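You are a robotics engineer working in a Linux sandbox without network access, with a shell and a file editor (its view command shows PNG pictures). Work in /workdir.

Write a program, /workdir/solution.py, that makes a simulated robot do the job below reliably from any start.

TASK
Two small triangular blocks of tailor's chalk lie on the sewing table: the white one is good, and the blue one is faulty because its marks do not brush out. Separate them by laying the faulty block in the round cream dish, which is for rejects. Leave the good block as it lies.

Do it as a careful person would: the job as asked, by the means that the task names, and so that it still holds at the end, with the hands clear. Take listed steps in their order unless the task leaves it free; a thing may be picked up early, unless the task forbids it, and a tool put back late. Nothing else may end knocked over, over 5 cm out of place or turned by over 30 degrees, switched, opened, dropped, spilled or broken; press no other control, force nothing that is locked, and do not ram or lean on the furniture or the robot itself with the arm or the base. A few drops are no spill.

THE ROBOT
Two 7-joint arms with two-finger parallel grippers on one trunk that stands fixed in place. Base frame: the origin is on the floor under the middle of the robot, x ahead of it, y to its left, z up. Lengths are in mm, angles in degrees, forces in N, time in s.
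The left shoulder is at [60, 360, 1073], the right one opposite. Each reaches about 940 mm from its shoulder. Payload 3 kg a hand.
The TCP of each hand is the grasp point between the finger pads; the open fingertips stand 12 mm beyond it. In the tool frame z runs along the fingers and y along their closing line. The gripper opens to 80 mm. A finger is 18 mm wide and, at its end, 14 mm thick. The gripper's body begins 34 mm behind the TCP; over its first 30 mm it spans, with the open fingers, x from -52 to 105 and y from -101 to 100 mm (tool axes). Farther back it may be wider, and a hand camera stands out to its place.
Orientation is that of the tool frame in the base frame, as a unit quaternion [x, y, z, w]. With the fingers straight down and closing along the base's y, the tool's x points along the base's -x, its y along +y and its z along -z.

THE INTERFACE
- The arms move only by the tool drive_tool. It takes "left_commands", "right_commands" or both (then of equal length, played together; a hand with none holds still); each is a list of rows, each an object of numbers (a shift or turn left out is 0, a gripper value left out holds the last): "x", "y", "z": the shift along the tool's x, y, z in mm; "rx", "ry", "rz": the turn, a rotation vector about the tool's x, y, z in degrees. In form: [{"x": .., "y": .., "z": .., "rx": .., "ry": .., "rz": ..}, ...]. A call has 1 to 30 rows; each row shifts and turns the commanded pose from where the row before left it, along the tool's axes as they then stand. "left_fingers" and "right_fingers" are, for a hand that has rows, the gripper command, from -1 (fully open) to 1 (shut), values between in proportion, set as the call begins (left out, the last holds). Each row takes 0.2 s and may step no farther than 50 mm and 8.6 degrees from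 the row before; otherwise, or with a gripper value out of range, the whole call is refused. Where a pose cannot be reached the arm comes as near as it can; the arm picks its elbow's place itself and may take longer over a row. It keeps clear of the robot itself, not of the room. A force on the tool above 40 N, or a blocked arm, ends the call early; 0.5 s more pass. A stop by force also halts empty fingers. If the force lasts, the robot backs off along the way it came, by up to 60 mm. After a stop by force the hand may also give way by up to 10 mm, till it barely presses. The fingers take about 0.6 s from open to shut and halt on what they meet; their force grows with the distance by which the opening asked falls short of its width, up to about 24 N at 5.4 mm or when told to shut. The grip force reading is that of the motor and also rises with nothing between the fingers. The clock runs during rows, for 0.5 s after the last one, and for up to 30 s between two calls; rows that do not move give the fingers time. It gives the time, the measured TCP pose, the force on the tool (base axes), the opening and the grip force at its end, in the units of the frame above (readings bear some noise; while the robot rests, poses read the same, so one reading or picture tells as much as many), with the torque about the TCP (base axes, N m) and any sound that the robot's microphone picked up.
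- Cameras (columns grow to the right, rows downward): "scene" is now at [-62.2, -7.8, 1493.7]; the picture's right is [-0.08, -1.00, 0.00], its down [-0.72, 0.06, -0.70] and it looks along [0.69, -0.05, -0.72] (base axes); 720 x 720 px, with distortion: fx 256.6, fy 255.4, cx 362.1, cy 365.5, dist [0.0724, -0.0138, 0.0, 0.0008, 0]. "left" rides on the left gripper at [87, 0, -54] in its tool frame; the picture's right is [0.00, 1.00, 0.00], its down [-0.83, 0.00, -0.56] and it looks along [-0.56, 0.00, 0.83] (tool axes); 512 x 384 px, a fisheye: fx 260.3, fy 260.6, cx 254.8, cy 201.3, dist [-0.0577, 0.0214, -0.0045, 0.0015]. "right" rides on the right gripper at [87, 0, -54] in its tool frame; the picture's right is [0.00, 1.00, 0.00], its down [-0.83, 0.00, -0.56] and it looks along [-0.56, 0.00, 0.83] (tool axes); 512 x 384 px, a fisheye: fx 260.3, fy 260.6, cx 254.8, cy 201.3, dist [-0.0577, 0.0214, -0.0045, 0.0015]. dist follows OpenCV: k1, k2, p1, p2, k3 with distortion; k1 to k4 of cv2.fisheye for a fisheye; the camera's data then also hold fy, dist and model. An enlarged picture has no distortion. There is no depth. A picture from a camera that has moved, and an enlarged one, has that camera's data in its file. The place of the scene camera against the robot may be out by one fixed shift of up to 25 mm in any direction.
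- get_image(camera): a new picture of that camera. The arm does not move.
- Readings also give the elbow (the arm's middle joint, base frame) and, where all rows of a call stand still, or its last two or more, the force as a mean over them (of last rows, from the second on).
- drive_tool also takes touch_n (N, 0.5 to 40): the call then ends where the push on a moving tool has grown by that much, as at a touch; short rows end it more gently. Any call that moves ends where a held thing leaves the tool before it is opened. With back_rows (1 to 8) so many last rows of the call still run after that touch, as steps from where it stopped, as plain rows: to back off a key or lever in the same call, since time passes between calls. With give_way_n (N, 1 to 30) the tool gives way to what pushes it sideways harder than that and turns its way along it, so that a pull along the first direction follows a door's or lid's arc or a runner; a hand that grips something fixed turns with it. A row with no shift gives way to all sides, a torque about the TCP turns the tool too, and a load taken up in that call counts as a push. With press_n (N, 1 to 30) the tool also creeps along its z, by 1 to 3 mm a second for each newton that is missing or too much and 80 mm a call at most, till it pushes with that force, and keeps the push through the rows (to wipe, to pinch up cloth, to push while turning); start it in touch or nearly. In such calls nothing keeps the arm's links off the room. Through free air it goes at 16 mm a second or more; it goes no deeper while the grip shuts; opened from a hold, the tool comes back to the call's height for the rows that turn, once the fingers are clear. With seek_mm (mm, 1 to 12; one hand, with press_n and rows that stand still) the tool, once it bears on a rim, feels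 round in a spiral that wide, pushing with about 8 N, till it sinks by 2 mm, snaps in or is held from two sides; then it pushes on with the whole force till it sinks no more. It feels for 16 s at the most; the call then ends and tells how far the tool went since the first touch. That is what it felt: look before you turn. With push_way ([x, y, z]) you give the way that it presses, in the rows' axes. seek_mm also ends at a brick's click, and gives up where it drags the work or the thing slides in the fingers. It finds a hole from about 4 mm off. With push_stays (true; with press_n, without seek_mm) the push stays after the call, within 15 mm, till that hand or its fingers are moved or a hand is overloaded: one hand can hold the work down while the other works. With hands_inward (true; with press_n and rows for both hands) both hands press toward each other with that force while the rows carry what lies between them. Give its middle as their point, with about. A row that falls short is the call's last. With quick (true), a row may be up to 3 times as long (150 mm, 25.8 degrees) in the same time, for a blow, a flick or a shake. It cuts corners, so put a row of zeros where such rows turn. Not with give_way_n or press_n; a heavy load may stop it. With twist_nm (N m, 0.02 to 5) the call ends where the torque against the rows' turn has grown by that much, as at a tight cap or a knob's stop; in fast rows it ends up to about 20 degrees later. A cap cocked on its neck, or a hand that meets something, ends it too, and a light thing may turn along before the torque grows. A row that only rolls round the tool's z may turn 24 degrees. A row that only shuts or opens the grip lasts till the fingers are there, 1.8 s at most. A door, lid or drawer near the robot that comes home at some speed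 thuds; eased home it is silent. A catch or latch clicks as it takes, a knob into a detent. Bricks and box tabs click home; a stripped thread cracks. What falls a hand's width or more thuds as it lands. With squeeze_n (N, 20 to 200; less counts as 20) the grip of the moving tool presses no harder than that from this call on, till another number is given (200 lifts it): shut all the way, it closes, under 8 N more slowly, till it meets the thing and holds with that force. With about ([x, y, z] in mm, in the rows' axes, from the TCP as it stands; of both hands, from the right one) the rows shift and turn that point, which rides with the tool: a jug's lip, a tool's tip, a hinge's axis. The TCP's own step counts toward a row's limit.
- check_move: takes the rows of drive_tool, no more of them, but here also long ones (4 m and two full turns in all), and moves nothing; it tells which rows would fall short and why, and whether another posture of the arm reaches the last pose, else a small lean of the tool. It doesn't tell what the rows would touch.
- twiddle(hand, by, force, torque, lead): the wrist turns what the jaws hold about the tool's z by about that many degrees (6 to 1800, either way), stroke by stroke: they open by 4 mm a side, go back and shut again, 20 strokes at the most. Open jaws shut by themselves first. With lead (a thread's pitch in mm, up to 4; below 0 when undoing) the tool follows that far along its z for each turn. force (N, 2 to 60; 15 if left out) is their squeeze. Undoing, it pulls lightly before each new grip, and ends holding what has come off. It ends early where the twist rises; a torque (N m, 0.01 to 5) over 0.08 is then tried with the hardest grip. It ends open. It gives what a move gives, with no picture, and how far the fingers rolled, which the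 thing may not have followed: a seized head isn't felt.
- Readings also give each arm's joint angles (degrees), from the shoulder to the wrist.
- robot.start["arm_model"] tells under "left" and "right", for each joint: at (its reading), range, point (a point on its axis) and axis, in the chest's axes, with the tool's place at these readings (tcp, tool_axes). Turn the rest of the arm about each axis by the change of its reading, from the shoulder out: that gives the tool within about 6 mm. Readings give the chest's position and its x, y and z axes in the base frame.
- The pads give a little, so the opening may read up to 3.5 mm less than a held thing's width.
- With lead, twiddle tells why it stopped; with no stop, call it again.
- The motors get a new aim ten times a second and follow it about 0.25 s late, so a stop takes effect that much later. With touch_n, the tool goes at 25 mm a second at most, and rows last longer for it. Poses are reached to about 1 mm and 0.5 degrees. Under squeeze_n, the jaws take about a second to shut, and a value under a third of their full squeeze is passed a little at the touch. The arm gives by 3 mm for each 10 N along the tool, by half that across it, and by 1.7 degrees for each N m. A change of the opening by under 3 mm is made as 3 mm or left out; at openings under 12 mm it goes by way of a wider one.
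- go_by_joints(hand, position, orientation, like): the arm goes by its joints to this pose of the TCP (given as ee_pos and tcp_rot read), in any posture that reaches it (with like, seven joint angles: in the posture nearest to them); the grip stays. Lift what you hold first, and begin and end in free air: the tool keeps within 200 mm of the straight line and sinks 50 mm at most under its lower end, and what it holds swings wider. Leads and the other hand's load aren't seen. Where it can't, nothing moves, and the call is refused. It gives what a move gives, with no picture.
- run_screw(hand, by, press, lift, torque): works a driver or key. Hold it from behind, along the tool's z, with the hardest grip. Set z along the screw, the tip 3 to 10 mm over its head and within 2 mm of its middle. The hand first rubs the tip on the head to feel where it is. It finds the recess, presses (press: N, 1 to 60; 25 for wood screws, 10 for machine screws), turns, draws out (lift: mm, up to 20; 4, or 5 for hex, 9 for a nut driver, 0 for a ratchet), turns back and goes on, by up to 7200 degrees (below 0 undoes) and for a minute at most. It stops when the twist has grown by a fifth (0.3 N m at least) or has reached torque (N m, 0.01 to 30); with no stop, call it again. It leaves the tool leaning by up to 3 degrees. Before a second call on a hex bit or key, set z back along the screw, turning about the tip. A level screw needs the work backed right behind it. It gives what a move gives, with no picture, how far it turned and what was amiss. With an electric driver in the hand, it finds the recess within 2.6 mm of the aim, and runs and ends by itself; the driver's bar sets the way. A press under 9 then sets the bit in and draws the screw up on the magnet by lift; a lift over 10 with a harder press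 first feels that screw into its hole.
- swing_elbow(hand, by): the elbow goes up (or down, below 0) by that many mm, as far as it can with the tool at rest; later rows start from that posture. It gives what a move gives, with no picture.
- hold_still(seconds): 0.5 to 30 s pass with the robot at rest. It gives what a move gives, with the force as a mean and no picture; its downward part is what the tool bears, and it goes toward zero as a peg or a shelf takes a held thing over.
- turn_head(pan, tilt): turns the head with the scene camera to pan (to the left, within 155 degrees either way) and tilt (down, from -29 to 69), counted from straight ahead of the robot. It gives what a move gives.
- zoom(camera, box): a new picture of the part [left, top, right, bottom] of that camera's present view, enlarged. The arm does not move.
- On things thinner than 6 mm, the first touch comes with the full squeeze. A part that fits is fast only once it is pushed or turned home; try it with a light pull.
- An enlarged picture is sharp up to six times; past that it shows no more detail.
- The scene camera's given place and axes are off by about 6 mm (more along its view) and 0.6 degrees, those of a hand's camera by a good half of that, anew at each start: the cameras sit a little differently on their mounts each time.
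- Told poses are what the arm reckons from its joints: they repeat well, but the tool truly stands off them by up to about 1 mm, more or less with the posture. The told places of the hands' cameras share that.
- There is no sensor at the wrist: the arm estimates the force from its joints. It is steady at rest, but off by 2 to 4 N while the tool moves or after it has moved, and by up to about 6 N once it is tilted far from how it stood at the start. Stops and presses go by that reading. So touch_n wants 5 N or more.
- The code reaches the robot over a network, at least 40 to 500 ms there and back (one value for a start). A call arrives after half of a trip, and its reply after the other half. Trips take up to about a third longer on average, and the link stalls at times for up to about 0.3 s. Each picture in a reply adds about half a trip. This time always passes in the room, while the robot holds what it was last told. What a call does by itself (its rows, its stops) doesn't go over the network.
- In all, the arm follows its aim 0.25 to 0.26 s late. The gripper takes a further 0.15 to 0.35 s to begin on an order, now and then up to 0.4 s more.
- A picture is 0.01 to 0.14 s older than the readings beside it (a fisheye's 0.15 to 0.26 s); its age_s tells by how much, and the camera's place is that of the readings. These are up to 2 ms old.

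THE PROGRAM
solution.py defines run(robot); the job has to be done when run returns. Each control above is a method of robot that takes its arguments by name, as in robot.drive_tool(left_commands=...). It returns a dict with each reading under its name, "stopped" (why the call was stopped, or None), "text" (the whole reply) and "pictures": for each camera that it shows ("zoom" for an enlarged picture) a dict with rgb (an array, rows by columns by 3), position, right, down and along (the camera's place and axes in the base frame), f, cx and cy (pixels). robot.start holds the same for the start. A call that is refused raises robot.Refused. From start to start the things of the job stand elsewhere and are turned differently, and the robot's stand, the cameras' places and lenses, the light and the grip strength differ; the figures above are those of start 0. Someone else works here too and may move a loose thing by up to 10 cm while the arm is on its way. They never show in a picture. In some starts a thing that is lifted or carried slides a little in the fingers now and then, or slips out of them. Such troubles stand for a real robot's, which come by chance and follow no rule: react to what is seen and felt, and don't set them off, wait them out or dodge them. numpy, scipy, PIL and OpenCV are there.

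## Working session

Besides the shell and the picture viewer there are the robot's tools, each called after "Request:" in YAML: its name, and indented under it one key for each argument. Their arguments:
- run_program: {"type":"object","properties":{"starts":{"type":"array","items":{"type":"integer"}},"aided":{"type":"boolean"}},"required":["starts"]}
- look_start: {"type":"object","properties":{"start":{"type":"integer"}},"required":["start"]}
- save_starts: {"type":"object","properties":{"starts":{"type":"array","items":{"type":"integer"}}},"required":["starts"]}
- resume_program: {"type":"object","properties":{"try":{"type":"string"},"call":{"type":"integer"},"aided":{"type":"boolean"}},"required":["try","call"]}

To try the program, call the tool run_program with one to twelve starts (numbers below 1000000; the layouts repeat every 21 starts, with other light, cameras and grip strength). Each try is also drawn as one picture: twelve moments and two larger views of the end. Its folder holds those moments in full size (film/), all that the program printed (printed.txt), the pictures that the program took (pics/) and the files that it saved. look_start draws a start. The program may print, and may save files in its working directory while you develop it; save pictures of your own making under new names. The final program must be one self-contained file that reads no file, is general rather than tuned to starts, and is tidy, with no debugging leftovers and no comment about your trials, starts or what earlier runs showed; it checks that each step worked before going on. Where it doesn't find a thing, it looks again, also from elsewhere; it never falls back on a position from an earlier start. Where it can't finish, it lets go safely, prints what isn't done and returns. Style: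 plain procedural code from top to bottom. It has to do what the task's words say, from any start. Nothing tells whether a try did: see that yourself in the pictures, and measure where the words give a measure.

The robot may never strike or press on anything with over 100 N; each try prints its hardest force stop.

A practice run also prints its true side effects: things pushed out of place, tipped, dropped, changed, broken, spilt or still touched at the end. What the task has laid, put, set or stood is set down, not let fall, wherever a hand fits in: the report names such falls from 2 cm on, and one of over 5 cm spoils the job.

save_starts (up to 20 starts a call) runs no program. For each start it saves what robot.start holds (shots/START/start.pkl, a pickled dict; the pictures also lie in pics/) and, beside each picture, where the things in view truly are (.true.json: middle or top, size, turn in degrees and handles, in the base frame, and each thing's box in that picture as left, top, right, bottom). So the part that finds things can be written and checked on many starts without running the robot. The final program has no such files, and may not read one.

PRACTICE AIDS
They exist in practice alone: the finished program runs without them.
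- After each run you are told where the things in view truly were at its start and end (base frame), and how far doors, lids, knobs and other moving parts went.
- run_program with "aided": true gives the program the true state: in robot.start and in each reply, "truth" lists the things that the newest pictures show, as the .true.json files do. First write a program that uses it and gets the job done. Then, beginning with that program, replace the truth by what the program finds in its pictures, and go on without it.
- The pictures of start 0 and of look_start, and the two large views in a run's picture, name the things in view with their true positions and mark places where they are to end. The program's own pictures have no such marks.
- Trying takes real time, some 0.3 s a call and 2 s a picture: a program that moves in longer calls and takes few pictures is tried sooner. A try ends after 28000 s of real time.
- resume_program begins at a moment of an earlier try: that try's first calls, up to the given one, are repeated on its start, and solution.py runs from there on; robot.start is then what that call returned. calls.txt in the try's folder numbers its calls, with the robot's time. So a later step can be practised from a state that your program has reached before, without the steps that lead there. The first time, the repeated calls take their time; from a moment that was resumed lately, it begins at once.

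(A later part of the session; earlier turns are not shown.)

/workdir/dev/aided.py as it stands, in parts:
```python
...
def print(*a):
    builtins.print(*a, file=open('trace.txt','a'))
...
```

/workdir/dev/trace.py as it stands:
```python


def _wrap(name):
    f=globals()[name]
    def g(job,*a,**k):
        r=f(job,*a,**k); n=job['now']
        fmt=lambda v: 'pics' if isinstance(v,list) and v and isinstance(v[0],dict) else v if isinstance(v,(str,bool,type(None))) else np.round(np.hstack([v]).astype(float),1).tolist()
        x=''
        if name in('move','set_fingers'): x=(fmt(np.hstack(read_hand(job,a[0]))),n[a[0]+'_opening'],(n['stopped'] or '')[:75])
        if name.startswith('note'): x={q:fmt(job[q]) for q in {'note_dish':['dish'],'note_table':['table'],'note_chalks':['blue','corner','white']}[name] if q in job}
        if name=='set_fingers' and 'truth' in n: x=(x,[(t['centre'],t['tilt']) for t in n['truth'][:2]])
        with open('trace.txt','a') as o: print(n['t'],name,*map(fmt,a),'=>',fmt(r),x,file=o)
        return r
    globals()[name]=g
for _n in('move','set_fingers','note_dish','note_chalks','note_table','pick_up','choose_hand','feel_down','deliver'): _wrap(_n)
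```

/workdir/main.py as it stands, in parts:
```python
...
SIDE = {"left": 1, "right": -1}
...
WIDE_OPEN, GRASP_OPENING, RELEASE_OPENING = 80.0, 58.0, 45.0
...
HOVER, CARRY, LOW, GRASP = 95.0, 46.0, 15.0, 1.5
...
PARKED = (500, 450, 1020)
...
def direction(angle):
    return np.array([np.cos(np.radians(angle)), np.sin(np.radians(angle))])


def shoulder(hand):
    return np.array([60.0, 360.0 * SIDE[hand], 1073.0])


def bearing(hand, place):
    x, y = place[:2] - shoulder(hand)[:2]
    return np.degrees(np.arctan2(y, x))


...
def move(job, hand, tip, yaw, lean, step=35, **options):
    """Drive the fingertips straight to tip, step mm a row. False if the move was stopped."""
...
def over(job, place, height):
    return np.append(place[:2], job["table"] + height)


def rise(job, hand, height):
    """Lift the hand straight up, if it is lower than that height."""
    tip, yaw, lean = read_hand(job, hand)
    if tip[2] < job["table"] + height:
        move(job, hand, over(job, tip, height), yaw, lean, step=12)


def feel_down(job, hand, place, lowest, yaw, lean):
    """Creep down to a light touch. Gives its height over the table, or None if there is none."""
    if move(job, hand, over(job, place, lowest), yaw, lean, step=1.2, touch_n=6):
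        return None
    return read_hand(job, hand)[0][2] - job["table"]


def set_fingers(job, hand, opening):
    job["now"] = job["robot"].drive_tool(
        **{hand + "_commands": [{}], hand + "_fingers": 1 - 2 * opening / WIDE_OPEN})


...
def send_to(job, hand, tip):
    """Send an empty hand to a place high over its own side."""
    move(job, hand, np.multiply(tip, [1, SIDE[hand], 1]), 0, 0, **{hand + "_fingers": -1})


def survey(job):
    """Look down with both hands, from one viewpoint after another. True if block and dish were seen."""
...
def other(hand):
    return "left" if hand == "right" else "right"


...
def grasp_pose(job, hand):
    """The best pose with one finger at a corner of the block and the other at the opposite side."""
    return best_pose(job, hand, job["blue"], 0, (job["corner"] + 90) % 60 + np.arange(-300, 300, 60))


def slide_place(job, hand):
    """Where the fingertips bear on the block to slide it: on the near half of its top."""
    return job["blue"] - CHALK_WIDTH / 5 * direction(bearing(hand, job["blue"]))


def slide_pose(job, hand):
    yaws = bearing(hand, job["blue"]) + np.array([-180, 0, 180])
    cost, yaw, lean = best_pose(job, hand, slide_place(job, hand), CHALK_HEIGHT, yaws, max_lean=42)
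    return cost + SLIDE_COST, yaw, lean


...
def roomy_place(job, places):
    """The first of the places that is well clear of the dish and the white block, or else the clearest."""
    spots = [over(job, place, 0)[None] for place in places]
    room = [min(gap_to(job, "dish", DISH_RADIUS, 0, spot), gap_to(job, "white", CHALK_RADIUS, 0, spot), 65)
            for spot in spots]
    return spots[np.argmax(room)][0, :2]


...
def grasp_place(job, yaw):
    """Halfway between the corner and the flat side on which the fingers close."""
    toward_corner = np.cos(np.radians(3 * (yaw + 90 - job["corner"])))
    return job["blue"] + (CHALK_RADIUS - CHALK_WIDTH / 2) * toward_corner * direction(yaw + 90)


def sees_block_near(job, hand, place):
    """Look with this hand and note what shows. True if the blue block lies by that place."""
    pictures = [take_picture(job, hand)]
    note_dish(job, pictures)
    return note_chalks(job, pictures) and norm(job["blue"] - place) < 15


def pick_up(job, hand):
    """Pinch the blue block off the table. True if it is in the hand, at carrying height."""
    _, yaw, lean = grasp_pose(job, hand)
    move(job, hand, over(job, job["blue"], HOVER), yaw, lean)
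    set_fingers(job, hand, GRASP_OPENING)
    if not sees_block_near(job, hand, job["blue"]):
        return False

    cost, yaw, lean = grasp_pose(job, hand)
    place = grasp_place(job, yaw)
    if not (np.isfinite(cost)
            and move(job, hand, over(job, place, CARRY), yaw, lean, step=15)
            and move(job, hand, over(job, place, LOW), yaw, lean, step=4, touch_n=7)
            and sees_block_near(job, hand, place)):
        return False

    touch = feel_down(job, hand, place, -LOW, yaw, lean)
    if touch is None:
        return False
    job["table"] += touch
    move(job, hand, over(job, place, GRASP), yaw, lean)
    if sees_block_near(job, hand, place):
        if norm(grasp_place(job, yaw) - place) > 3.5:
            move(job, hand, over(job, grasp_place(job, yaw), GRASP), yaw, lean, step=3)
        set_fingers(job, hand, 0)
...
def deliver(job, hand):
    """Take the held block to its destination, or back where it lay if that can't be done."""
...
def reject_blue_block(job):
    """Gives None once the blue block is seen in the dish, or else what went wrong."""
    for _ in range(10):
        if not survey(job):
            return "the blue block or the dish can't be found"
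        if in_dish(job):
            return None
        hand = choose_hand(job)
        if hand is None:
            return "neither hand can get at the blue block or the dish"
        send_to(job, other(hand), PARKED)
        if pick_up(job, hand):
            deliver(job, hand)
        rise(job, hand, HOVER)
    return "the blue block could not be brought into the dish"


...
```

View /workdir/runs/009_start115/film.png

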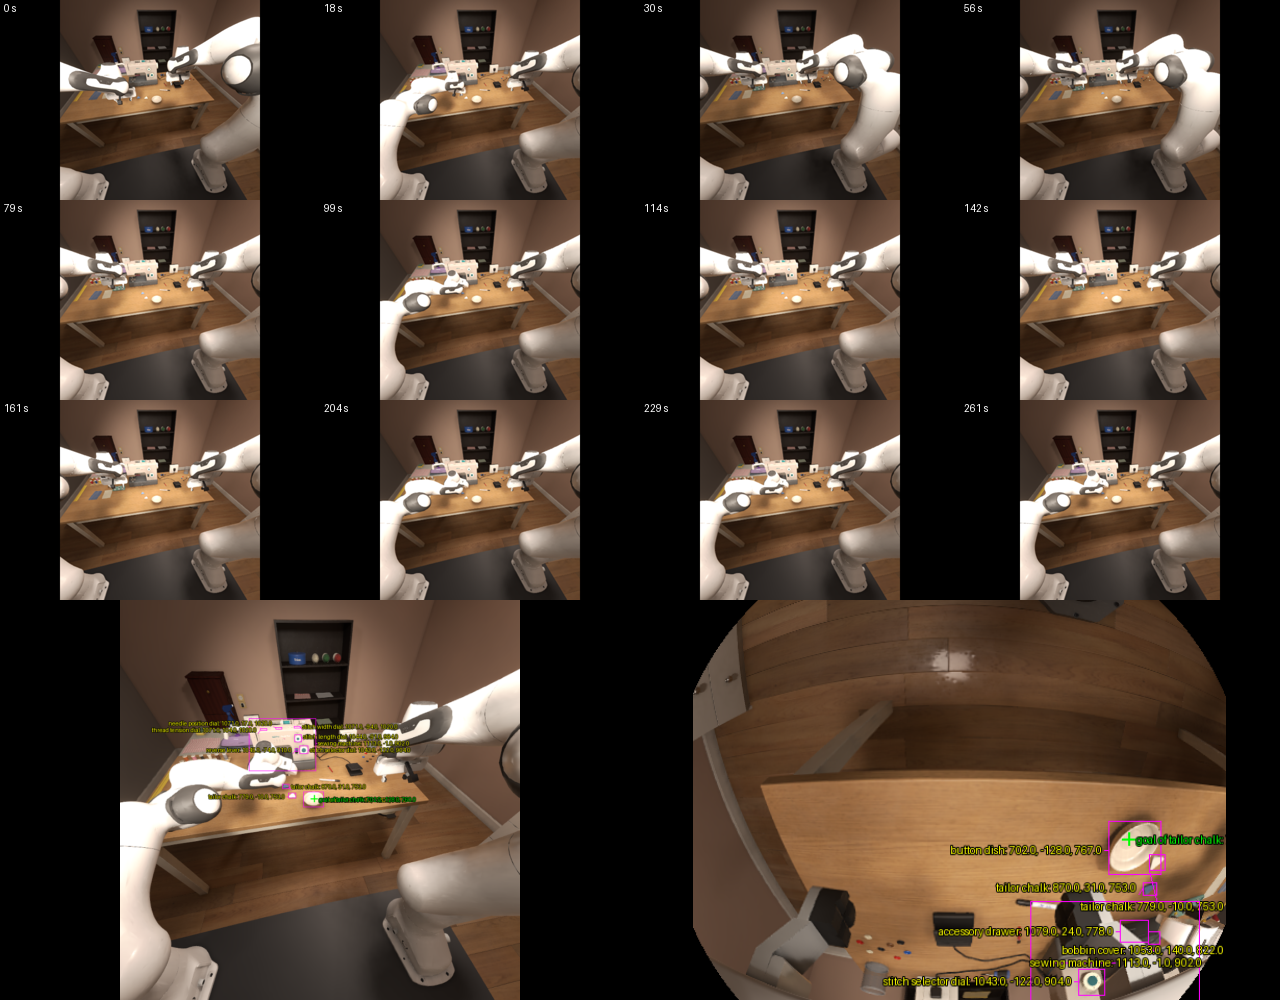

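```bash
cd /workdir && python3 - <<'E'
s=open('main.py').read()
s=s.replace('max_lean=42','max_lean=39')
a=s.index('def pick_up(job, hand):'); b=s.index('    touch = feel_down(job, hand, place, -LOW, yaw, lean)')
s=s[:a]+'''def hover(job, hand):
    """Bring the hand above the blue block, opened for it. True once the block shows beneath it."""
    set_fingers(job, hand, GRASP_OPENING)
    for _ in range(3):
        cost, yaw, lean = min(grasp_pose(job, hand), slide_pose(job, hand))
        if not (np.isfinite(cost) and move(job, hand, over(job, job["blue"], HOVER), yaw, lean)):
            return False
        if sees_block_near(job, hand, job["blue"]):
            return True
    return False


def close_in(job, hand, place, yaw, lean):
    """Come down to just above the block. True if the way was free and the block still lies there."""
    return (move(job, hand, over(job, place, CARRY), yaw, lean, step=15)
            and move(job, hand, over(job, place, LOW), yaw, lean, step=4, touch_n=7)
            and sees_block_near(job, hand, job["blue"]))


def slide_nearer(job, hand):
    """Draw a block that is hard to pinch where it lies toward the robot, with shut fingertips."""
    _, yaw, lean = slide_pose(job, hand)
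    if not close_in(job, hand, slide_place(job, hand), yaw, lean):
        return
    set_fingers(job, hand, 0)
    place = slide_place(job, hand)
    touch = feel_down(job, hand, place, 0, yaw, lean)
    if touch is not None:
        ways = direction(bearing(hand, place) + np.array([0, -25, 25, -50, 50])).T
        move(job, hand, over(job, place, touch - 1.5), yaw, lean)
        move(job, hand, over(job, roomy_place(job, place - 50 * ways), touch - 1.5), yaw, lean, step=4)


def pick_up(job, hand):
    """Pinch the blue block off the table. True if it is in the hand, at carrying height."""
    cost, yaw, lean = grasp_pose(job, hand)
    place = grasp_place(job, yaw)
    if not (np.isfinite(cost) and close_in(job, hand, place, yaw, lean)):
        return False
'''+s[b:]
s=s.replace('''        send_to(job, other(hand), PARKED)
        if pick_up(job, hand):
            deliver(job, hand)
''','''        if send_to(job, other(hand), PARKED) and hover(job, hand):
            if slide_pose(job, hand)[0] < grasp_pose(job, hand)[0]:
                slide_nearer(job, hand)
            elif pick_up(job, hand):
                deliver(job, hand)
''')
s=s.replace('''    """Send an empty hand to a place high over its own side."""
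    move(job, hand, np.multiply''','''    """Send an empty hand, wide open, to a place high over its own side. False if it was stopped."""
    return move(job, hand, np.multiply''')
open('main.py','w').write(s)
t=open('dev/trace.py').read()
t=t.replace("'deliver')","'deliver','hover','slide_nearer')").replace("n[a[0]+'_opening'],","n[a[0]+'_opening'],n[a[0]+'_wrist_force'],")
open('dev/trace.py','w').write(t)
E
cat main.py dev/trace.py > solution.py
```

```text
(no output)
```

Request:
run_program:
  starts: [115]

```text
start 115: the program ran to its end; ended at 62 s after 30 calls; force stops 0; side effects: none; picture: runs/010_start115/film.png
truly, at the start (base frame, mm): tailor chalk middle [795.0, 84.0, 753.0], turned 40.0 degrees; button dish middle [702.0, -128.0, 767.0], turned -70.0 degrees; tailor chalk middle [779.0, -10.0, 753.0], turned -102.0 degrees; pen cap middle [864.0, -317.0, 757.0], turned -18.0 degrees; felt pen middle [882.0, -259.0, 756.0], turned -18.0 degrees
truly, at the end (base frame, mm): tailor chalk middle [708.0, -124.0, 760.0], turned 24.0 degrees; button dish middle [702.0, -128.0, 767.0], turned -70.0 degrees; tailor chalk middle [779.0, -10.0, 753.0], turned -102.0 degrees; pen cap middle [864.0, -317.0, 757.0], turned -18.0 degrees; felt pen middle [882.0, -259.0, 756.0], turned -18.0 degrees; stitch length dial middle [1044.0, -91.0, 984.0], turned to 100.0 degrees (shut 0.0, open 200.0); stitch selector dial middle [1043.0, -122.0, 904.0], turned to 60.0 degrees (shut 0.0, open 180.0); reverse lever middle [1045.0, -74.0, 910.0], slid to -0.0 (shut 0.0, open 20.0); thread tension dial middle [1071.0, 104.0, 1020.0], turned to 41.1 degrees (shut 0.0, open 110.0); stitch width dial middle [1071.0, -94.0, 1020.0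], turned to 0.0 degrees (shut 0.0, open 88.0); bobbin middle [1009.0, 282.0, 760.0], turned -90.0 degrees; empty bobbin middle [1009.0, 330.0, 760.0], turned -90.0 degrees; lint brush middle [1011.0, -300.0, 754.0], turned 10.0 degrees; bobbin cover middle [1053.0, 140.0, 822.0], slid to 0.0 (shut 0.0, open 32.0); sewing pedal middle [959.0, -460.0, 787.0], turned to -0.0 degrees (shut 0.0, open 12.0); fabric swatch middle [939.0, 458.0, 750.0], its own corners [[856.0, 501.0, 750.0], [862.0, 413.0, 750.0], [1021.0, 416.0, 750.0], [1015.0, 505.0, 750.0]], 100% lying open
truly, parts that move: thread tension dial turns from 0 (shut) to 110 (open) degrees: 41.1 at the start, 41.1 to 41.1 on the way, 41.1 at the end; bobbin cover slides from 0 (shut) to 32 (open) mm: 0 at the start, 0 to 0 on the way, 0 at the end; needle bar slides from 0 (shut) to 26 (open) mm: 0 at the start, 0 to 0 on the way, 0 at the end; needle position dial turns from 0 (shut) to 48 (open) degrees: 24 at the start, 24 to 24 on the way, 24 at the end; stitch length dial turns from 0 (shut) to 200 (open) degrees: 100 at the start, 100 to 100 on the way, 100 at the end; stitch selector dial turns from 0 (shut) to 180 (open) degrees: 60 at the start, 60 to 60 on the way, 60 at the end; reverse lever slides from 0 (shut) to 20 (open) mm: -0 at the start, -0 to -0 on the way, -0 at the end; stitch width dial turns from 0 (shut) to 88 (open) degrees: 0 at the start, 0 to 0 on the way, 0 at the end
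Done: the blue block lies in the dish.
```

```bash
cd /workdir && cat runs/010_start115/trace.txt; ls runs/010_start115/pics
```

```text
2.2 move left [700.0, 230.0, 990.0] [0.0] [0.0] => True ([700.0, 231.2, 989.2, 0.0, -0.2], 79.9, [-0.7, 0.0, 0.4], '')
4.1 move right [700.0, -230.0, 990.0] [0.0] [0.0] => True ([700.2, -229.8, 989.5, 0.0, -0.0], 79.9, [0.1, 0.3, -1.0], '')
4.1 note_table pics => [1.0] {'table': [752.2]}
4.1 note_dish pics => [1.0] {'dish': [700.5, -125.5]}
4.1 note_chalks pics => [1.0] {'blue': [792.5, 81.5], 'corner': [10.0], 'white': [774.1, -8.1]}
4.1 choose_hand => left 
10.9 move right [500.0, -450.0, 1020.0] [0.0] [0.0] => True ([500.3, -450.1, 1020.5, 0.0, 0.1], 79.9, [1.3, 0.8, -2.5], '')
12.4 set_fingers left [58.0] => None ([699.9, 230.4, 990.0, 0.0, -0.1], 58.1, [0.6, 0.5, -2.3], '')
15.0 move left [792.5, 81.5, 847.2] [-20.0] [0.0] => True ([793.5, 81.1, 846.7, -19.7, -0.0], 58.1, [0.3, 0.6, 0.2], '')
15.0 note_dish pics => [1.0] {'dish': [700.5, -131.5]}
15.0 note_chalks pics => [1.0] {'blue': [793.1, 82.9], 'corner': [10.5], 'white': [771.6, -6.4]}
15.0 hover left => True 
17.9 move left [791.8, 79.1, 798.2] [-19.5] [0.0] => True ([791.8, 79.3, 799.1, -19.7, 0.1], 58.1, [0.3, 1.0, 0.3], '')
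20.6 move left [791.8, 79.1, 767.2] [-19.5] [0.0] => True ([791.7, 79.5, 767.3, -19.7, 0.2], 58.1, [-0.7, 2.1, 1.7], '')
20.6 note_dish pics => [0.0] {'dish': [700.5, -131.5]}
20.6 note_chalks pics => [1.0] {'blue': [791.9, 83.8], 'corner': [11.3], 'white': [771.1, -4.3]}
26.5 move left [791.8, 79.1, 737.2] [-19.5] [0.0] => False ([792.4, 79.4, 750.0, -19.2, -0.0], 58.1, [0.6, 1.5, 0.7], 'stopped in row 20 (left hand): the force on the tool changed by as much as ')
26.5 feel_down left [791.8, 79.1] [-15.0] [-19.5] [0.0] => [-2.2] 
27.9 move left [791.8, 79.1, 751.5] [-19.5] [0.0] => True ([791.5, 79.7, 750.9, -19.2, 0.1], 58.1, [0.3, 0.7, 0.9], '')
27.9 note_dish pics => [0.0] {'dish': [700.5, -131.5]}
27.9 note_chalks pics => [1.0] {'blue': [794.2, 82.6], 'corner': [11.6], 'white': [772.7, -8.3]}
30.6 set_fingers left [0.0] => None ([791.5, 79.4, 751.1, -19.6, 0.1], 37.0, [0.2, 0.7, -0.3], '')
32.6 move left [791.5, 79.4, 796.0] [-19.6] [0.1] => True ([791.1, 79.0, 795.4, -19.6, -0.1], 37.0, [-0.1, 0.3, -0.7], '')
32.6 pick_up left => True 
34.8 move left [713.0, 17.4, 799.7] [-37.5] [9.0] => True ([713.4, 17.2, 799.8, -37.2, 8.8], 37.0, [1.0, 0.6, -1.7], '')
37.6 move left [700.5, -131.5, 799.7] [-37.5] [9.0] => True ([700.0, -131.8, 799.7, -37.6, 9.0], 37.0, [-2.0, 1.8, -0.8], '')
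37.6 note_chalks pics => [0.0] {'blue': [794.2, 82.6], 'corner': [11.6], 'white': [770.4, -7.4]}
37.6 note_dish pics => [1.0] {'dish': [702.0, -127.0]}
39.9 move left [702.0, -127.0, 798.5] [-37.2] [6.0] => True ([702.4, -126.4, 799.1, -37.4, 6.3], 37.0, [-0.9, -0.1, -1.3], '')
42.4 move left [702.0, -127.0, 772.0] [-37.4] [6.3] => True ([702.3, -127.1, 772.4, -37.5, 6.0], 37.0, [-0.2, -0.8, 1.8], '')
46.6 move left [702.0, -127.0, 752.0] [-37.4] [6.3] => False ([702.7, -127.6, 758.6, -37.4, 6.3], 37.0, [-1.0, 0.3, 0.0], 'stopped in row 16 (left hand): the force on the tool changed by as much as ')
46.6 feel_down left [702.0, -127.0] [2.0] [-37.4] [6.3] => [8.6] 
48.0 move left [702.7, -127.6, 764.5] [-37.4] [6.3] => True ([702.3, -127.4, 764.6, -37.5, 6.5], 37.0, [1.4, 0.4, -1.6], '')
49.5 set_fingers left [45.0] => None ([702.2, -127.4, 764.5, -37.5, 6.5], 45.2, [1.5, 0.4, -1.5], '')
51.3 move left [702.2, -127.4, 796.0] [-37.5] [6.5] => True ([702.2, -127.5, 795.5, -37.4, 6.3], 45.2, [-0.5, -0.3, -1.5], '')
51.3 deliver left => None 
53.5 move left [702.2, -127.5, 845.0] [-37.4] [6.3] => True ([702.2, -127.2, 844.8, -37.5, 6.2], 45.2, [-0.1, -0.3, -1.3], '')
57.1 move left [700.0, 230.0, 990.0] [0.0] [0.0] => True ([698.5, 230.2, 989.8, -0.0, 0.1], 79.9, [-1.2, 0.4, -0.8], '')
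60.1 move right [700.0, -230.0, 990.0] [0.0] [0.0] => True ([699.7, -229.2, 989.7, 0.0, -0.0], 79.9, [1.4, 0.4, -0.3], '')
60.1 note_dish pics => [1.0] {'dish': [700.5, -127.0]}
60.1 note_chalks pics => [1.0] {'blue': [711.3, -124.2], 'corner': [-6.4], 'white': [771.5, -9.6]}
000_left.json
000_left.png
000_right.json
000_right.png
000_scene.json
000_scene.png
003_left.json
003_left.png
004_right.json
004_right.png
010_left.json
010_left.png
014_left.json
014_left.png
018_left.json
018_left.png
024_left.json
024_left.png
038_left.json
038_left.png
039_right.json
039_right.png
```

```bash
cd /workdir && cat > dev/far.py <<'E'

_real_run=run
def run(robot):
    job = {"robot": robot, "now": robot.start, "offsets": {}}
    survey(job)
    hand=min(SIDE,key=lambda h:norm(job['blue']-shoulder(h)[:2]))
    send_to(job,other(hand),PARKED)
    R=[868,880,892][int(abs(robot.start['left_ee_pos'][0])*10)%3]
    b=bearing(hand,job['blue']); yaw=b-180*SIDE[hand]; lean=-39
    set_fingers(job,hand,58)
    move(job,hand,over(job,job['blue'],HOVER),yaw,lean)
    sees_block_near(job,hand,job['blue'])
    if close_in(job,hand,job['blue'],yaw,lean):
        set_fingers(job,hand,0)
        p=job['blue']-3*direction(b)
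        t=feel_down(job,hand,p,0,yaw,lean)
        move(job,hand,over(job,p,t-1.5),yaw,lean)
        move(job,hand,over(job,shoulder(hand)[:2]+(R-3)*direction(b),t-1.5),yaw,lean,step=4)
    rise(job,hand,HOVER)
    send_to(job,hand,PARKED)
    print('prelude',hand,R)
    with open('trace.txt','a') as o: print('=========== real',file=o)
    class W:
        start=job['now']
        def __getattr__(s,k): return getattr(robot,k)
    _real_run(W())
E
cat main.py dev/trace.py dev/far.py > solution.py
```

```text
(no output)
```

Request:
run_program:
  starts: [115,116,124]
  aided: true

```text
start 115: the program ran to its end; ended at 115 s after 49 calls; force stops 0; side effects: none; picture: runs/011_start115/film.png
truly, at the start (base frame, mm): tailor chalk middle [795.0, 84.0, 753.0], turned 40.0 degrees; button dish middle [702.0, -128.0, 767.0], turned -70.0 degrees; tailor chalk middle [779.0, -10.0, 753.0], turned -102.0 degrees; pen cap middle [864.0, -317.0, 757.0], turned -18.0 degrees; felt pen middle [882.0, -259.0, 756.0], turned -18.0 degrees
truly, at the end (base frame, mm): tailor chalk middle [706.0, -125.0, 760.0], turned 24.0 degrees; button dish middle [702.0, -128.0, 767.0], turned -70.0 degrees; tailor chalk middle [779.0, -10.0, 753.0], turned -102.0 degrees; pen cap middle [864.0, -317.0, 757.0], turned -18.0 degrees; felt pen middle [882.0, -259.0, 756.0], turned -18.0 degrees; stitch length dial middle [1044.0, -91.0, 984.0], turned to 100.0 degrees (shut 0.0, open 200.0); stitch selector dial middle [1043.0, -122.0, 904.0], turned to 60.0 degrees (shut 0.0, open 180.0); reverse lever middle [1045.0, -74.0, 910.0], slid to -0.0 (shut 0.0, open 20.0); thread tension dial middle [1071.0, 104.0, 1020.0], turned to 41.1 degrees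 (shut 0.0, open 110.0); bobbin middle [1009.0, 282.0, 760.0], turned -90.0 degrees; stitch width dial middle [1071.0, -94.0, 1020.0], turned to 0.0 degrees (shut 0.0, open 88.0); empty bobbin middle [1009.0, 330.0, 760.0], turned -90.0 degrees; bobbin cover middle [1053.0, 140.0, 822.0], slid to 0.0 (shut 0.0, open 32.0); lint brush middle [1011.0, -300.0, 754.0], turned 10.0 degrees; sewing pedal middle [959.0, -460.0, 787.0], turned to -0.0 degrees (shut 0.0, open 12.0); fabric swatch middle [939.0, 458.0, 750.0], its own corners [[856.0, 501.0, 750.0], [862.0, 413.0, 750.0], [1021.0, 416.0, 750.0], [1015.0, 505.0, 750.0]], 100% lying open
truly, parts that move: thread tension dial turns from 0 (shut) to 110 (open) degrees: 41.1 at the start, 41.1 to 41.1 on the way, 41.1 at the end; bobbin cover slides from 0 (shut) to 32 (open) mm: 0 at the start, 0 to 0 on the way, 0 at the end; needle bar slides from 0 (shut) to 26 (open) mm: 0 at the start, 0 to 0 on the way, 0 at the end; needle position dial turns from 0 (shut) to 48 (open) degrees: 24 at the start, 24 to 24 on the way, 24 at the end; stitch length dial turns from 0 (shut) to 200 (open) degrees: 100 at the start, 100 to 100 on the way, 100 at the end; stitch selector dial turns from 0 (shut) to 180 (open) degrees: 60 at the start, 60 to 60 on the way, 60 at the end; reverse lever slides from 0 (shut) to 20 (open) mm: -0 at the start, -0 to -0 on the way, -0 at the end; stitch width dial turns from 0 (shut) to 88 (open) degrees: 0 at the start, 0 to 0 on the way, 0 at the end
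prelude left 880
Done: the blue block lies in the dish.

start 116: the program ran to its end; ended at 152 s after 64 calls; force stops 0; side effects: none; picture: runs/011_start116/film.png
truly, at the start (base frame, mm): tailor chalk middle [851.0, -203.0, 753.0], turned -62.0 degrees; button dish middle [692.0, -182.0, 767.0], turned -95.0 degrees; tailor chalk middle [668.0, 282.0, 753.0], turned -111.0 degrees
truly, at the end (base frame, mm): tailor chalk middle [694.0, -177.0, 760.0], turned -44.0 degrees; button dish middle [692.0, -182.0, 767.0], turned -95.0 degrees; tailor chalk middle [668.0, 282.0, 753.0], turned -111.0 degrees; pen cap middle [914.0, -317.0, 757.0], turned -18.0 degrees; felt pen middle [932.0, -258.0, 756.0], turned -18.0 degrees; stitch length dial middle [1094.0, -91.0, 984.0], turned to 100.0 degrees (shut 0.0, open 200.0); stitch selector dial middle [1093.0, -122.0, 904.0], turned to 60.0 degrees (shut 0.0, open 180.0); reverse lever middle [1095.0, -74.0, 910.0], slid to -0.0 (shut 0.0, open 20.0); bobbin middle [1059.0, 283.0, 760.0], turned -90.0 degrees; sewing pedal middle [1009.0, -460.0, 787.0], turned to -0.0 degrees (shut 0.0, open 12.0); thread tension dial middle [1121.0, 104.0, 1020.0], turned to 41.1 degrees (shut 0.0, open 110.0); empty bobbin middle [1059.0, 330.0, 760.0], turned -90.0 degrees; fabric swatch middle [989.0, 458.0, 750.0], its own corners [[906.0, 501.0, 750.0], [912.0, 413.0, 750.0], [1071.0, 417.0, 750.0], [1065.0, 505.0, 750.0]], 100% lying open; lint brush middle [1061.0, -300.0, 754.0], turned 10.0 degrees
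truly, parts that move: stitch length dial turns from 0 (shut) to 200 (open) degrees: 100 at the start, 100 to 100 on the way, 100 at the end; stitch selector dial turns from 0 (shut) to 180 (open) degrees: 60 at the start, 60 to 60 on the way, 60 at the end; reverse lever slides from 0 (shut) to 20 (open) mm: -0 at the start, -0 to -0 on the way, -0 at the end; sewing pedal turns from 0 (shut) to 12 (open) degrees: -0 at the start, -0 to -0 on the way, -0 at the end; power switch slides from 0 (shut) to 9 (open) mm: -0 at the start, -0 to -0 on the way, -0 at the end; handwheel turns from 0 (shut) to 360 (open) degrees: -0 at the start, -0 to -0 on the way, -0 at the end; accessory drawer slides from 0 (shut) to 95 (open) mm: 0 at the start, 0 to 0 on the way, 0 at the end; bobbin cover slides from 0 (shut) to 32 (open) mm: 0 at the start, 0 to 0 on the way, 0 at the end
prelude right 868
Done: the blue block lies in the dish.

start 124: the program crashed; ended at 78 s after 33 calls; force stops 0; side effects: none; picture: runs/011_start124/film.png
truly, at the start (base frame, mm): tailor chalk middle [881.0, 336.0, 753.0], turned -38.0 degrees; button dish middle [719.0, 19.0, 767.0], turned -149.0 degrees; tailor chalk middle [679.0, 389.0, 753.0], turned -63.0 degrees; pen cap middle [914.0, -317.0, 757.0], turned -18.0 degrees; felt pen middle [932.0, -258.0, 756.0], turned -18.0 degrees
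truly, at the end (base frame, mm): tailor chalk middle [937.0, 332.0, 753.0], turned -38.0 degrees; button dish middle [719.0, 19.0, 767.0], turned -149.0 degrees; tailor chalk middle [679.0, 389.0, 753.0], turned -63.0 degrees; empty bobbin middle [1059.0, 330.0, 760.0], turned -90.0 degrees; fabric swatch middle [989.0, 458.0, 750.0], its own corners [[906.0, 501.0, 750.0], [912.0, 413.0, 750.0], [1071.0, 417.0, 750.0], [1065.0, 505.0, 750.0]], 100% lying open; bobbin middle [1059.0, 283.0, 760.0], turned -90.0 degrees; empty bobbin middle [1059.0, 378.0, 760.0], turned -90.0 degrees; bobbin tray middle [1080.0, 330.0, 756.0], turned -90.0 degrees; bobbin middle [1101.0, 330.0, 760.0], turned -90.0 degrees; bobbin middle [1101.0, 282.0, 760.0], turned -90.0 degrees; bobbin middle [1101.0, 379.0, 760.0], turned -90.0 degrees; thimble middle [1130.0, 470.0, 760.0], turned -90.0 degrees; bobbin cover middle [1103.0, 140.0, 822.0], slid to 0.0 (shut 0.0, open 32.0); fabric swatch middle [989.0, 587.0, 751.0], its own corners [[913.0, 643.0, 751.0], [905.0, 555.0, 752.0], [1063.0, 534.0, 751.0], [1071.0, 621.0, 751.0]], 100% lying open; needle bar middle [1151.0, 139.0, 884.0], slid to 0.0 (shut 0.0, open 26.0); presser foot middle [1163.0, 140.0, 855.0], slid to 8.0 (shut 0.0, open 9.0)
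truly, parts that move: stitch length dial turns from 0 (shut) to 200 (open) degrees: 100 at the start, 100 to 100 on the way, 100 at the end; stitch selector dial turns from 0 (shut) to 180 (open) degrees: 60 at the start, 60 to 60 on the way, 60 at the end; reverse lever slides from 0 (shut) to 20 (open) mm: -0 at the start, -0 to -0 on the way, -0 at the end; sewing pedal turns from 0 (shut) to 12 (open) degrees: -0 at the start, -0 to -0 on the way, -0 at the end; stitch width dial turns from 0 (shut) to 88 (open) degrees: 0 at the start, 0 to 0 on the way, 0 at the end; thread tension dial turns from 0 (shut) to 110 (open) degrees: 41.1 at the start, 41.1 to 41.1 on the way, 41.1 at the end; bobbin cover slides from 0 (shut) to 32 (open) mm: 0 at the start, 0 to 0 on the way, 0 at the end; needle bar slides from 0 (shut) to 26 (open) mm: 0 at the start, 0 to 0 on the way, 0 at the end
prelude left 892
Traceback (most recent call last):
  File "solution.py", line 594, in run
    _real_run(W())
    ~~~~~~~~~^^^^^
  File "solution.py", line 552, in run
    trouble = reject_blue_block(job)
  File "solution.py", line 546, in reject_blue_block
    rise(job, hand, HOVER)
    ~~~~^^^^^^^^^^^^^^^^^^
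  File "solution.py", line 120, in rise
    move(job, hand, over(job, tip, height), yaw, lean, step=12)
    ~~~~^^^^^^^^^^^^^^^^^^^^^^^^^^^^^^^^^^^^^^^^^^^^^^^^^^^^^^^
  File "solution.py", line 559, in g
    r=f(job,*a,**k); n=job['now']
  File "solution.py", line 106, in move
    job["now"] = job["robot"].drive_tool(**{hand + "_commands": rows[first:first + 30]}, **options)
                 ~~~~~~~~~~~~~~~~~~~~~~~^^^^^^^^^^^^^^^^^^^^^^^^^^^^^^^^^^^^^^^^^^^^^^^^^^^^^^^^^^^
Refused: row 1 steps farther than a row can; nothing moved
```

```bash
cd /workdir && grep -v note_dish runs/011_start124/trace.txt | cut -c1-190; tail -5 runs/011_start124/calls.txt | cut -c1-900
```

```text
1.4 move right [700.0, -230.0, 990.0] [0.0] [0.0] => True ([699.9, -230.2, 989.0, 0.0, -0.1], 80.1, [-0.5, -1.0, 1.8], '')
3.8 move left [700.0, 230.0, 990.0] [0.0] [0.0] => True ([700.0, 229.7, 990.2, 0.0, -0.0], 80.1, [0.9, 1.0, -0.7], '')
3.8 note_table pics => [1.0] {'table': [749.6]}
3.8 note_chalks pics => [1.0] {'blue': [874.9, 330.8], 'corner': [52.0], 'white': [672.4, 387.2]}
9.2 move right [500.0, -450.0, 1020.0] [0.0] [0.0] => True ([499.8, -449.5, 1020.0, 0.0, 0.1], 80.1, [-0.2, -0.4, 0.8], '')
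10.4 set_fingers left [58.0] => None (([700.0, 230.1, 990.0, 0.0, -0.0], 58.0, [-0.2, -1.0, -1.2], ''), [([881.0, 336.0, 753.0], 0), ([719.0, 19.0, 767.0], 0)])
16.7 move left [874.9, 330.8, 844.6] [-182.1] [-39.0] => True ([875.0, 330.6, 844.3, -181.8, -38.8], 58.0, [2.0, 0.1, 0.5], '')
16.7 note_chalks pics => [1.0] {'blue': [880.4, 330.6], 'corner': [52.0], 'white': [672.4, 387.2]}
18.7 move left [880.4, 330.6, 795.6] [-182.1] [-39.0] => True ([880.5, 330.7, 796.0, -182.3, -39.3], 58.0, [-0.2, -0.3, 0.2], '')
21.1 move left [880.4, 330.6, 764.6] [-182.1] [-39.0] => True ([880.3, 330.2, 764.5, -181.9, -39.2], 58.0, [0.9, 0.1, -1.3], '')
21.1 note_chalks pics => [1.0] {'blue': [879.8, 330.8], 'corner': [52.5], 'white': [672.4, 387.2]}
23.2 set_fingers left [0.0] => None (([880.2, 330.7, 764.3, -181.9, -38.8], 0.0, [0.5, 0.4, 0.6], ''), [([881.0, 336.0, 753.0], 0), ([719.0, 19.0, 767.0], 0)])
26.4 move left [876.8, 330.9, 749.6] [-182.1] [-39.0] => False ([877.8, 330.6, 757.1, -182.0, -39.0], 0.0, [0.8, -0.8, -0.1], 'stopped in row 13 (left hand): the force on the tool changed by
26.4 feel_down left [876.8, 330.9] [0.0] [-182.1] [-39.0] => [7.5] 
27.4 move left [876.8, 330.9, 755.6] [-182.1] [-39.0] => True ([877.9, 330.7, 757.0, -182.0, -39.2], 0.0, [1.5, -0.9, 2.3], '')
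31.9 move left [948.4, 328.2, 755.6] [-182.1] [-39.0] => True ([947.3, 328.6, 756.8, -182.4, -39.2], 0.0, [-2.4, 0.8, 7.0], '')
34.3 move left [947.3, 328.6, 844.6] [-182.4] [-39.2] => True ([947.4, 328.3, 842.3, -182.3, -39.0], 0.0, [-0.4, -0.8, -0.6], '')
40.5 move left [500.0, 450.0, 1020.0] [0.0] [0.0] => True ([500.1, 449.4, 1020.4, 0.1, 0.1], 80.1, [1.8, -0.1, 0.0], '')
=========== real
43.2 move left [700.0, 230.0, 990.0] [0.0] [0.0] => True ([700.0, 229.8, 987.3, 0.0, -0.0], 80.1, [0.3, 0.9, -0.9], '')
46.0 move right [700.0, -230.0, 990.0] [0.0] [0.0] => True ([699.6, -230.0, 989.4, 0.0, -0.0], 80.1, [-0.6, -1.4, 0.4], '')
46.0 note_table pics => [1.0] {'table': [748.7]}
46.0 note_chalks pics => [1.0] {'blue': [931.1, 327.9], 'corner': [52.0], 'white': [672.6, 387.9]}
46.0 choose_hand => left 
51.4 move right [500.0, -450.0, 1020.0] [0.0] [0.0] => True ([499.3, -449.5, 1020.7, 0.0, 0.1], 80.1, [-1.4, 1.0, 0.6], '')
52.6 set_fingers left [58.0] => None (([700.5, 229.8, 987.4, 0.0, -0.0], 58.0, [0.1, -0.4, -0.2], ''), [([937.0, 332.0, 753.0], 0), ([719.0, 19.0, 767.0], 0)])
55.2 move left [931.1, 327.9, 843.7] [-2.1] [24.0] => True ([930.1, 328.0, 842.6, -2.2, 23.7], 58.0, [0.2, -0.2, -0.4], '')
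55.2 note_chalks pics => [1.0] {'blue': [933.6, 329.5], 'corner': [51.5], 'white': [672.6, 387.9]}
55.2 hover left => True 
56.9 move left [925.8, 329.8, 794.7] [-182.0] [-33.0] => True ([928.4, 328.4, 839.5, -15.2, 19.8], 58.0, [1.5, 0.1, 0.4], '')
57.8 move left [925.8, 329.8, 763.7] [-182.0] [-33.0] => True ([927.6, 328.3, 839.6, -16.2, 19.3], 58.0, [0.6, -0.8, -0.1], '')
57.8 note_chalks pics => [1.0] {'blue': [933.5, 329.9], 'corner': [51.2], 'white': [672.6, 387.9]}
59.9 set_fingers left [0.0] => None (([927.5, 328.2, 839.5, -16.2, 19.3], 0.0, [0.7, -0.8, -0.3], ''), [([937.0, 332.0, 753.0], 0), ([719.0, 19.0, 767.0], 0)])
77.3 move left [925.7, 330.1, 748.7] [-182.0] [-33.0] => True ([898.5, 324.1, 773.0, -144.5, -37.0], 0.0, [1.1, 0.4, -1.1], '')
77.3 feel_down left [925.7, 330.1] [0.0] [-182.0] [-33.0] => None 
77.3 slide_nearer left => None 
28 57.9 s get_image
29 59.9 s drive_tool
30 66.5 s drive_tool
31 73.3 s drive_tool
32 77.3 s drive_tool
```

```bash
cd /workdir && for s in 115 116; do sed -n '/=== real/,/pick_up/p' runs/011_start$s/trace.txt | grep -v note_dish | cut -c1-170; done
```

```text
=========== real
53.4 move left [700.0, 230.0, 990.0] [0.0] [0.0] => True ([700.7, 230.8, 989.9, -0.0, -0.2], 79.9, [-1.0, 1.0, -0.7], '')
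56.3 move right [700.0, -230.0, 990.0] [0.0] [0.0] => True ([699.8, -229.8, 989.0, 0.0, -0.0], 79.9, [0.7, -0.6, -0.4], '')
56.3 note_table pics => [1.0] {'table': [755.2]}
56.3 note_chalks pics => [1.0] {'blue': [834.4, 64.0], 'corner': [14.0], 'white': [769.0, -6.7]}
56.3 choose_hand => left 
63.3 move right [500.0, -450.0, 1020.0] [0.0] [0.0] => True ([499.9, -450.5, 1020.3, 0.0, 0.1], 79.9, [1.7, -1.4, -0.1], '')
64.8 set_fingers left [58.0] => None (([701.1, 231.1, 989.6, 0.5, -0.2], 58.1, [0.9, 0.6, -0.4], ''), [([840.0, 65.0, 753.0], 0), ([702.0, -128.0, 767.0], 0)])
67.6 move left [834.4, 64.0, 850.2] [-16.0] [15.0] => True ([833.9, 63.7, 849.6, -16.3, 14.8], 58.1, [-0.6, 0.8, -0.2], '')
67.6 note_chalks pics => [1.0] {'blue': [835.3, 63.6], 'corner': [14.3], 'white': [771.6, -5.3]}
67.6 hover left => True 
70.5 move left [834.2, 59.8, 801.2] [-15.7] [15.0] => True ([834.6, 59.6, 802.2, -15.9, 15.2], 58.1, [1.4, 0.5, 0.0], '')
73.3 move left [834.2, 59.8, 770.2] [-15.7] [15.0] => True ([834.4, 59.8, 770.4, -15.2, 15.2], 58.1, [-1.2, 0.5, 0.1], '')
73.3 note_chalks pics => [1.0] {'blue': [828.9, 65.2], 'corner': [15.1], 'white': [770.1, -0.2]}
79.5 move left [834.2, 59.8, 740.2] [-15.7] [15.0] => False ([834.2, 59.7, 749.7, -15.7, 15.1], 58.1, [-0.2, 0.5, 1.0], 'stopped in row 22 (left hand): the force on the t
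79.5 feel_down left [834.2, 59.8] [-15.0] [-15.7] [15.0] => [-5.5] 
80.9 move left [834.2, 59.8, 751.2] [-15.7] [15.0] => True ([834.4, 59.4, 750.5, -15.8, 14.6], 58.1, [-0.4, 1.1, 0.2], '')
80.9 note_chalks pics => [1.0] {'blue': [837.5, 63.1], 'corner': [15.4], 'white': [770.1, -0.2]}
83.9 set_fingers left [0.0] => None (([834.4, 59.5, 750.7, -15.9, 14.6], 37.0, [-0.5, 1.0, 0.3], ''), [([840.0, 64.0, 754.0], 0), ([702.0, -128.0, 767.0], 0)])
85.9 move left [834.4, 59.5, 795.7] [-15.9] [14.6] => True ([833.8, 59.6, 796.1, -15.8, 14.6], 37.0, [0.0, 1.7, 0.0], '')
85.9 pick_up left => True 
=========== real
49.8 move right [700.0, -230.0, 990.0] [0.0] [0.0] => True ([700.2, -229.7, 990.4, -0.0, 0.1], 80.1, [1.2, 1.5, 0.3], '')
52.7 move left [700.0, 230.0, 990.0] [0.0] [0.0] => True ([700.0, 229.4, 990.0, 0.0, -0.0], 80.1, [-1.5, -0.7, 1.8], '')
52.7 note_table pics => [1.0] {'table': [749.0]}
52.7 note_chalks pics => [1.0] {'blue': [903.7, -191.9], 'corner': [27.7], 'white': [663.2, 283.8]}
52.7 choose_hand => right 
59.2 move left [500.0, 450.0, 1020.0] [0.0] [0.0] => True ([499.7, 450.2, 1020.0, 0.1, 0.1], 80.1, [-0.6, -0.8, 1.9], '')
60.6 set_fingers right [58.0] => None (([699.9, -229.7, 990.3, -0.0, 0.2], 57.9, [-0.3, 1.7, 0.2], ''), [([908.0, -191.0, 753.0], 0), ([692.0, -182.0, 767.0], 0)])
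63.5 move right [903.7, -191.9, 844.0] [11.3] [21.0] => True ([902.9, -191.2, 843.2, 11.3, 20.8], 57.9, [0.8, 0.8, -1.0], '')
63.5 note_chalks pics => [1.0] {'blue': [904.8, -193.6], 'corner': [27.8], 'white': [663.2, 283.8]}
63.5 hover right => True 
66.1 move right [897.1, -195.1, 795.0] [11.1] [21.0] => True ([897.5, -195.2, 795.4, 11.3, 21.1], 57.9, [-0.2, 2.2, -0.1], '')
68.8 move right [897.1, -195.1, 764.0] [11.1] [21.0] => True ([897.0, -195.1, 763.7, 11.3, 21.1], 57.9, [-0.5, 2.7, -0.4], '')
68.8 note_chalks pics => [1.0] {'blue': [905.4, -193.4], 'corner': [28.8], 'white': [663.2, 283.8]}
71.3 set_fingers right [0.0] => None (([897.0, -195.2, 763.8, 11.3, 21.1], 0.0, [-0.7, 2.7, -0.2], ''), [([908.0, -191.0, 753.0], 0), ([692.0, -182.0, 767.0], 0)])
74.3 move right [897.7, -194.9, 749.0] [11.1] [21.0] => False ([897.1, -195.0, 757.0, 11.3, 21.1], 0.0, [-0.1, 1.2, 0.1], 'stopped in row 11 (right hand): the force on th
74.3 feel_down right [897.7, -194.9] [0.0] [11.1] [21.0] => [8.0] 
75.6 move right [897.7, -194.9, 755.5] [11.1] [21.0] => True ([897.5, -195.3, 756.9, 10.7, 21.1], 0.0, [-2.7, 1.7, 5.6], '')
79.3 move right [848.6, -204.6, 755.5] [11.1] [21.0] => True ([849.2, -204.4, 757.0, 11.3, 21.3], 0.0, [2.2, 2.1, 4.7], '')
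79.3 slide_nearer right => None 
81.9 move right [849.2, -204.4, 844.0] [11.3] [21.3] => True ([849.8, -204.3, 841.9, 11.3, 20.9], 0.0, [-0.1, 1.0, -0.1], '')
84.4 move right [700.0, -230.0, 990.0] [0.0] [0.0] => True ([700.2, -229.8, 989.8, -0.3, 0.3], 80.1, [0.4, 0.1, 0.6], '')
87.3 move left [700.0, 230.0, 990.0] [0.0] [0.0] => True ([699.8, 229.9, 989.8, 0.0, -0.0], 80.1, [0.8, 0.9, 1.2], '')
87.3 note_chalks pics => [1.0] {'blue': [856.5, -201.1], 'corner': [27.7], 'white': [663.4, 284.3]}
87.3 choose_hand => right 
91.7 move left [500.0, 450.0, 1020.0] [0.0] [0.0] => True ([499.8, 450.7, 1020.8, 0.1, 0.1], 80.1, [-0.7, -1.4, 2.4], '')
93.2 set_fingers right [58.0] => None (([700.1, -230.0, 989.6, -0.3, -0.3], 57.9, [-0.1, 1.8, -0.7], ''), [([861.0, -200.0, 753.0], 0), ([692.0, -182.0, 767.0], 0)])
99.5 move right [856.5, -201.1, 844.0] [177.7] [-9.0] => True ([856.5, -200.9, 844.3, 177.8, -9.1], 57.9, [-0.8, 1.6, -0.5], '')
99.5 note_chalks pics => [1.0] {'blue': [856.8, -200.6], 'corner': [27.9], 'white': [653.7, 288.9]}
99.5 hover right => True 
103.5 move right [856.7, -204.6, 795.0] [-2.1] [9.0] => True ([854.0, -202.8, 827.4, 115.6, -3.1], 57.9, [0.1, 0.4, -0.8], '')
104.7 move right [856.7, -204.6, 764.0] [-2.1] [9.0] => True ([852.4, -203.0, 824.1, 108.9, -2.4], 57.9, [0.2, 0.7, -0.9], '')
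104.7 note_chalks pics => [1.0] {'blue': [857.4, -200.7], 'corner': [28.9], 'white': [653.7, 288.9]}
121.3 move right [856.7, -204.6, 734.0] [-2.1] [9.0] => False ([855.2, -203.8, 749.7, 15.9, 7.5], 57.9, [0.0, 0.6, -1.6], 'stopped in row 6 (right hand): the force on the
121.3 feel_down right [856.7, -204.6] [-15.0] [-2.1] [9.0] => [0.7] 
123.0 move right [856.7, -204.6, 751.2] [-2.1] [9.0] => True ([856.8, -205.9, 751.7, -2.8, 9.1], 57.9, [-0.3, 0.8, -2.3], '')
123.0 note_chalks pics => [1.0] {'blue': [855.7, -202.9], 'corner': [28.9], 'white': [653.7, 288.9]}
125.7 set_fingers right [0.0] => None (([856.8, -205.9, 751.8, -2.8, 9.1], 37.2, [-0.3, 0.8, -2.1], ''), [([861.0, -200.0, 754.0], 0), ([692.0, -182.0, 767.0], 0)])
127.6 move right [856.8, -205.9, 795.7] [-2.8] [9.1] => True ([856.3, -205.6, 794.8, -2.8, 9.1], 37.2, [0.0, 1.6, -0.2], '')
127.6 pick_up right => True 
```

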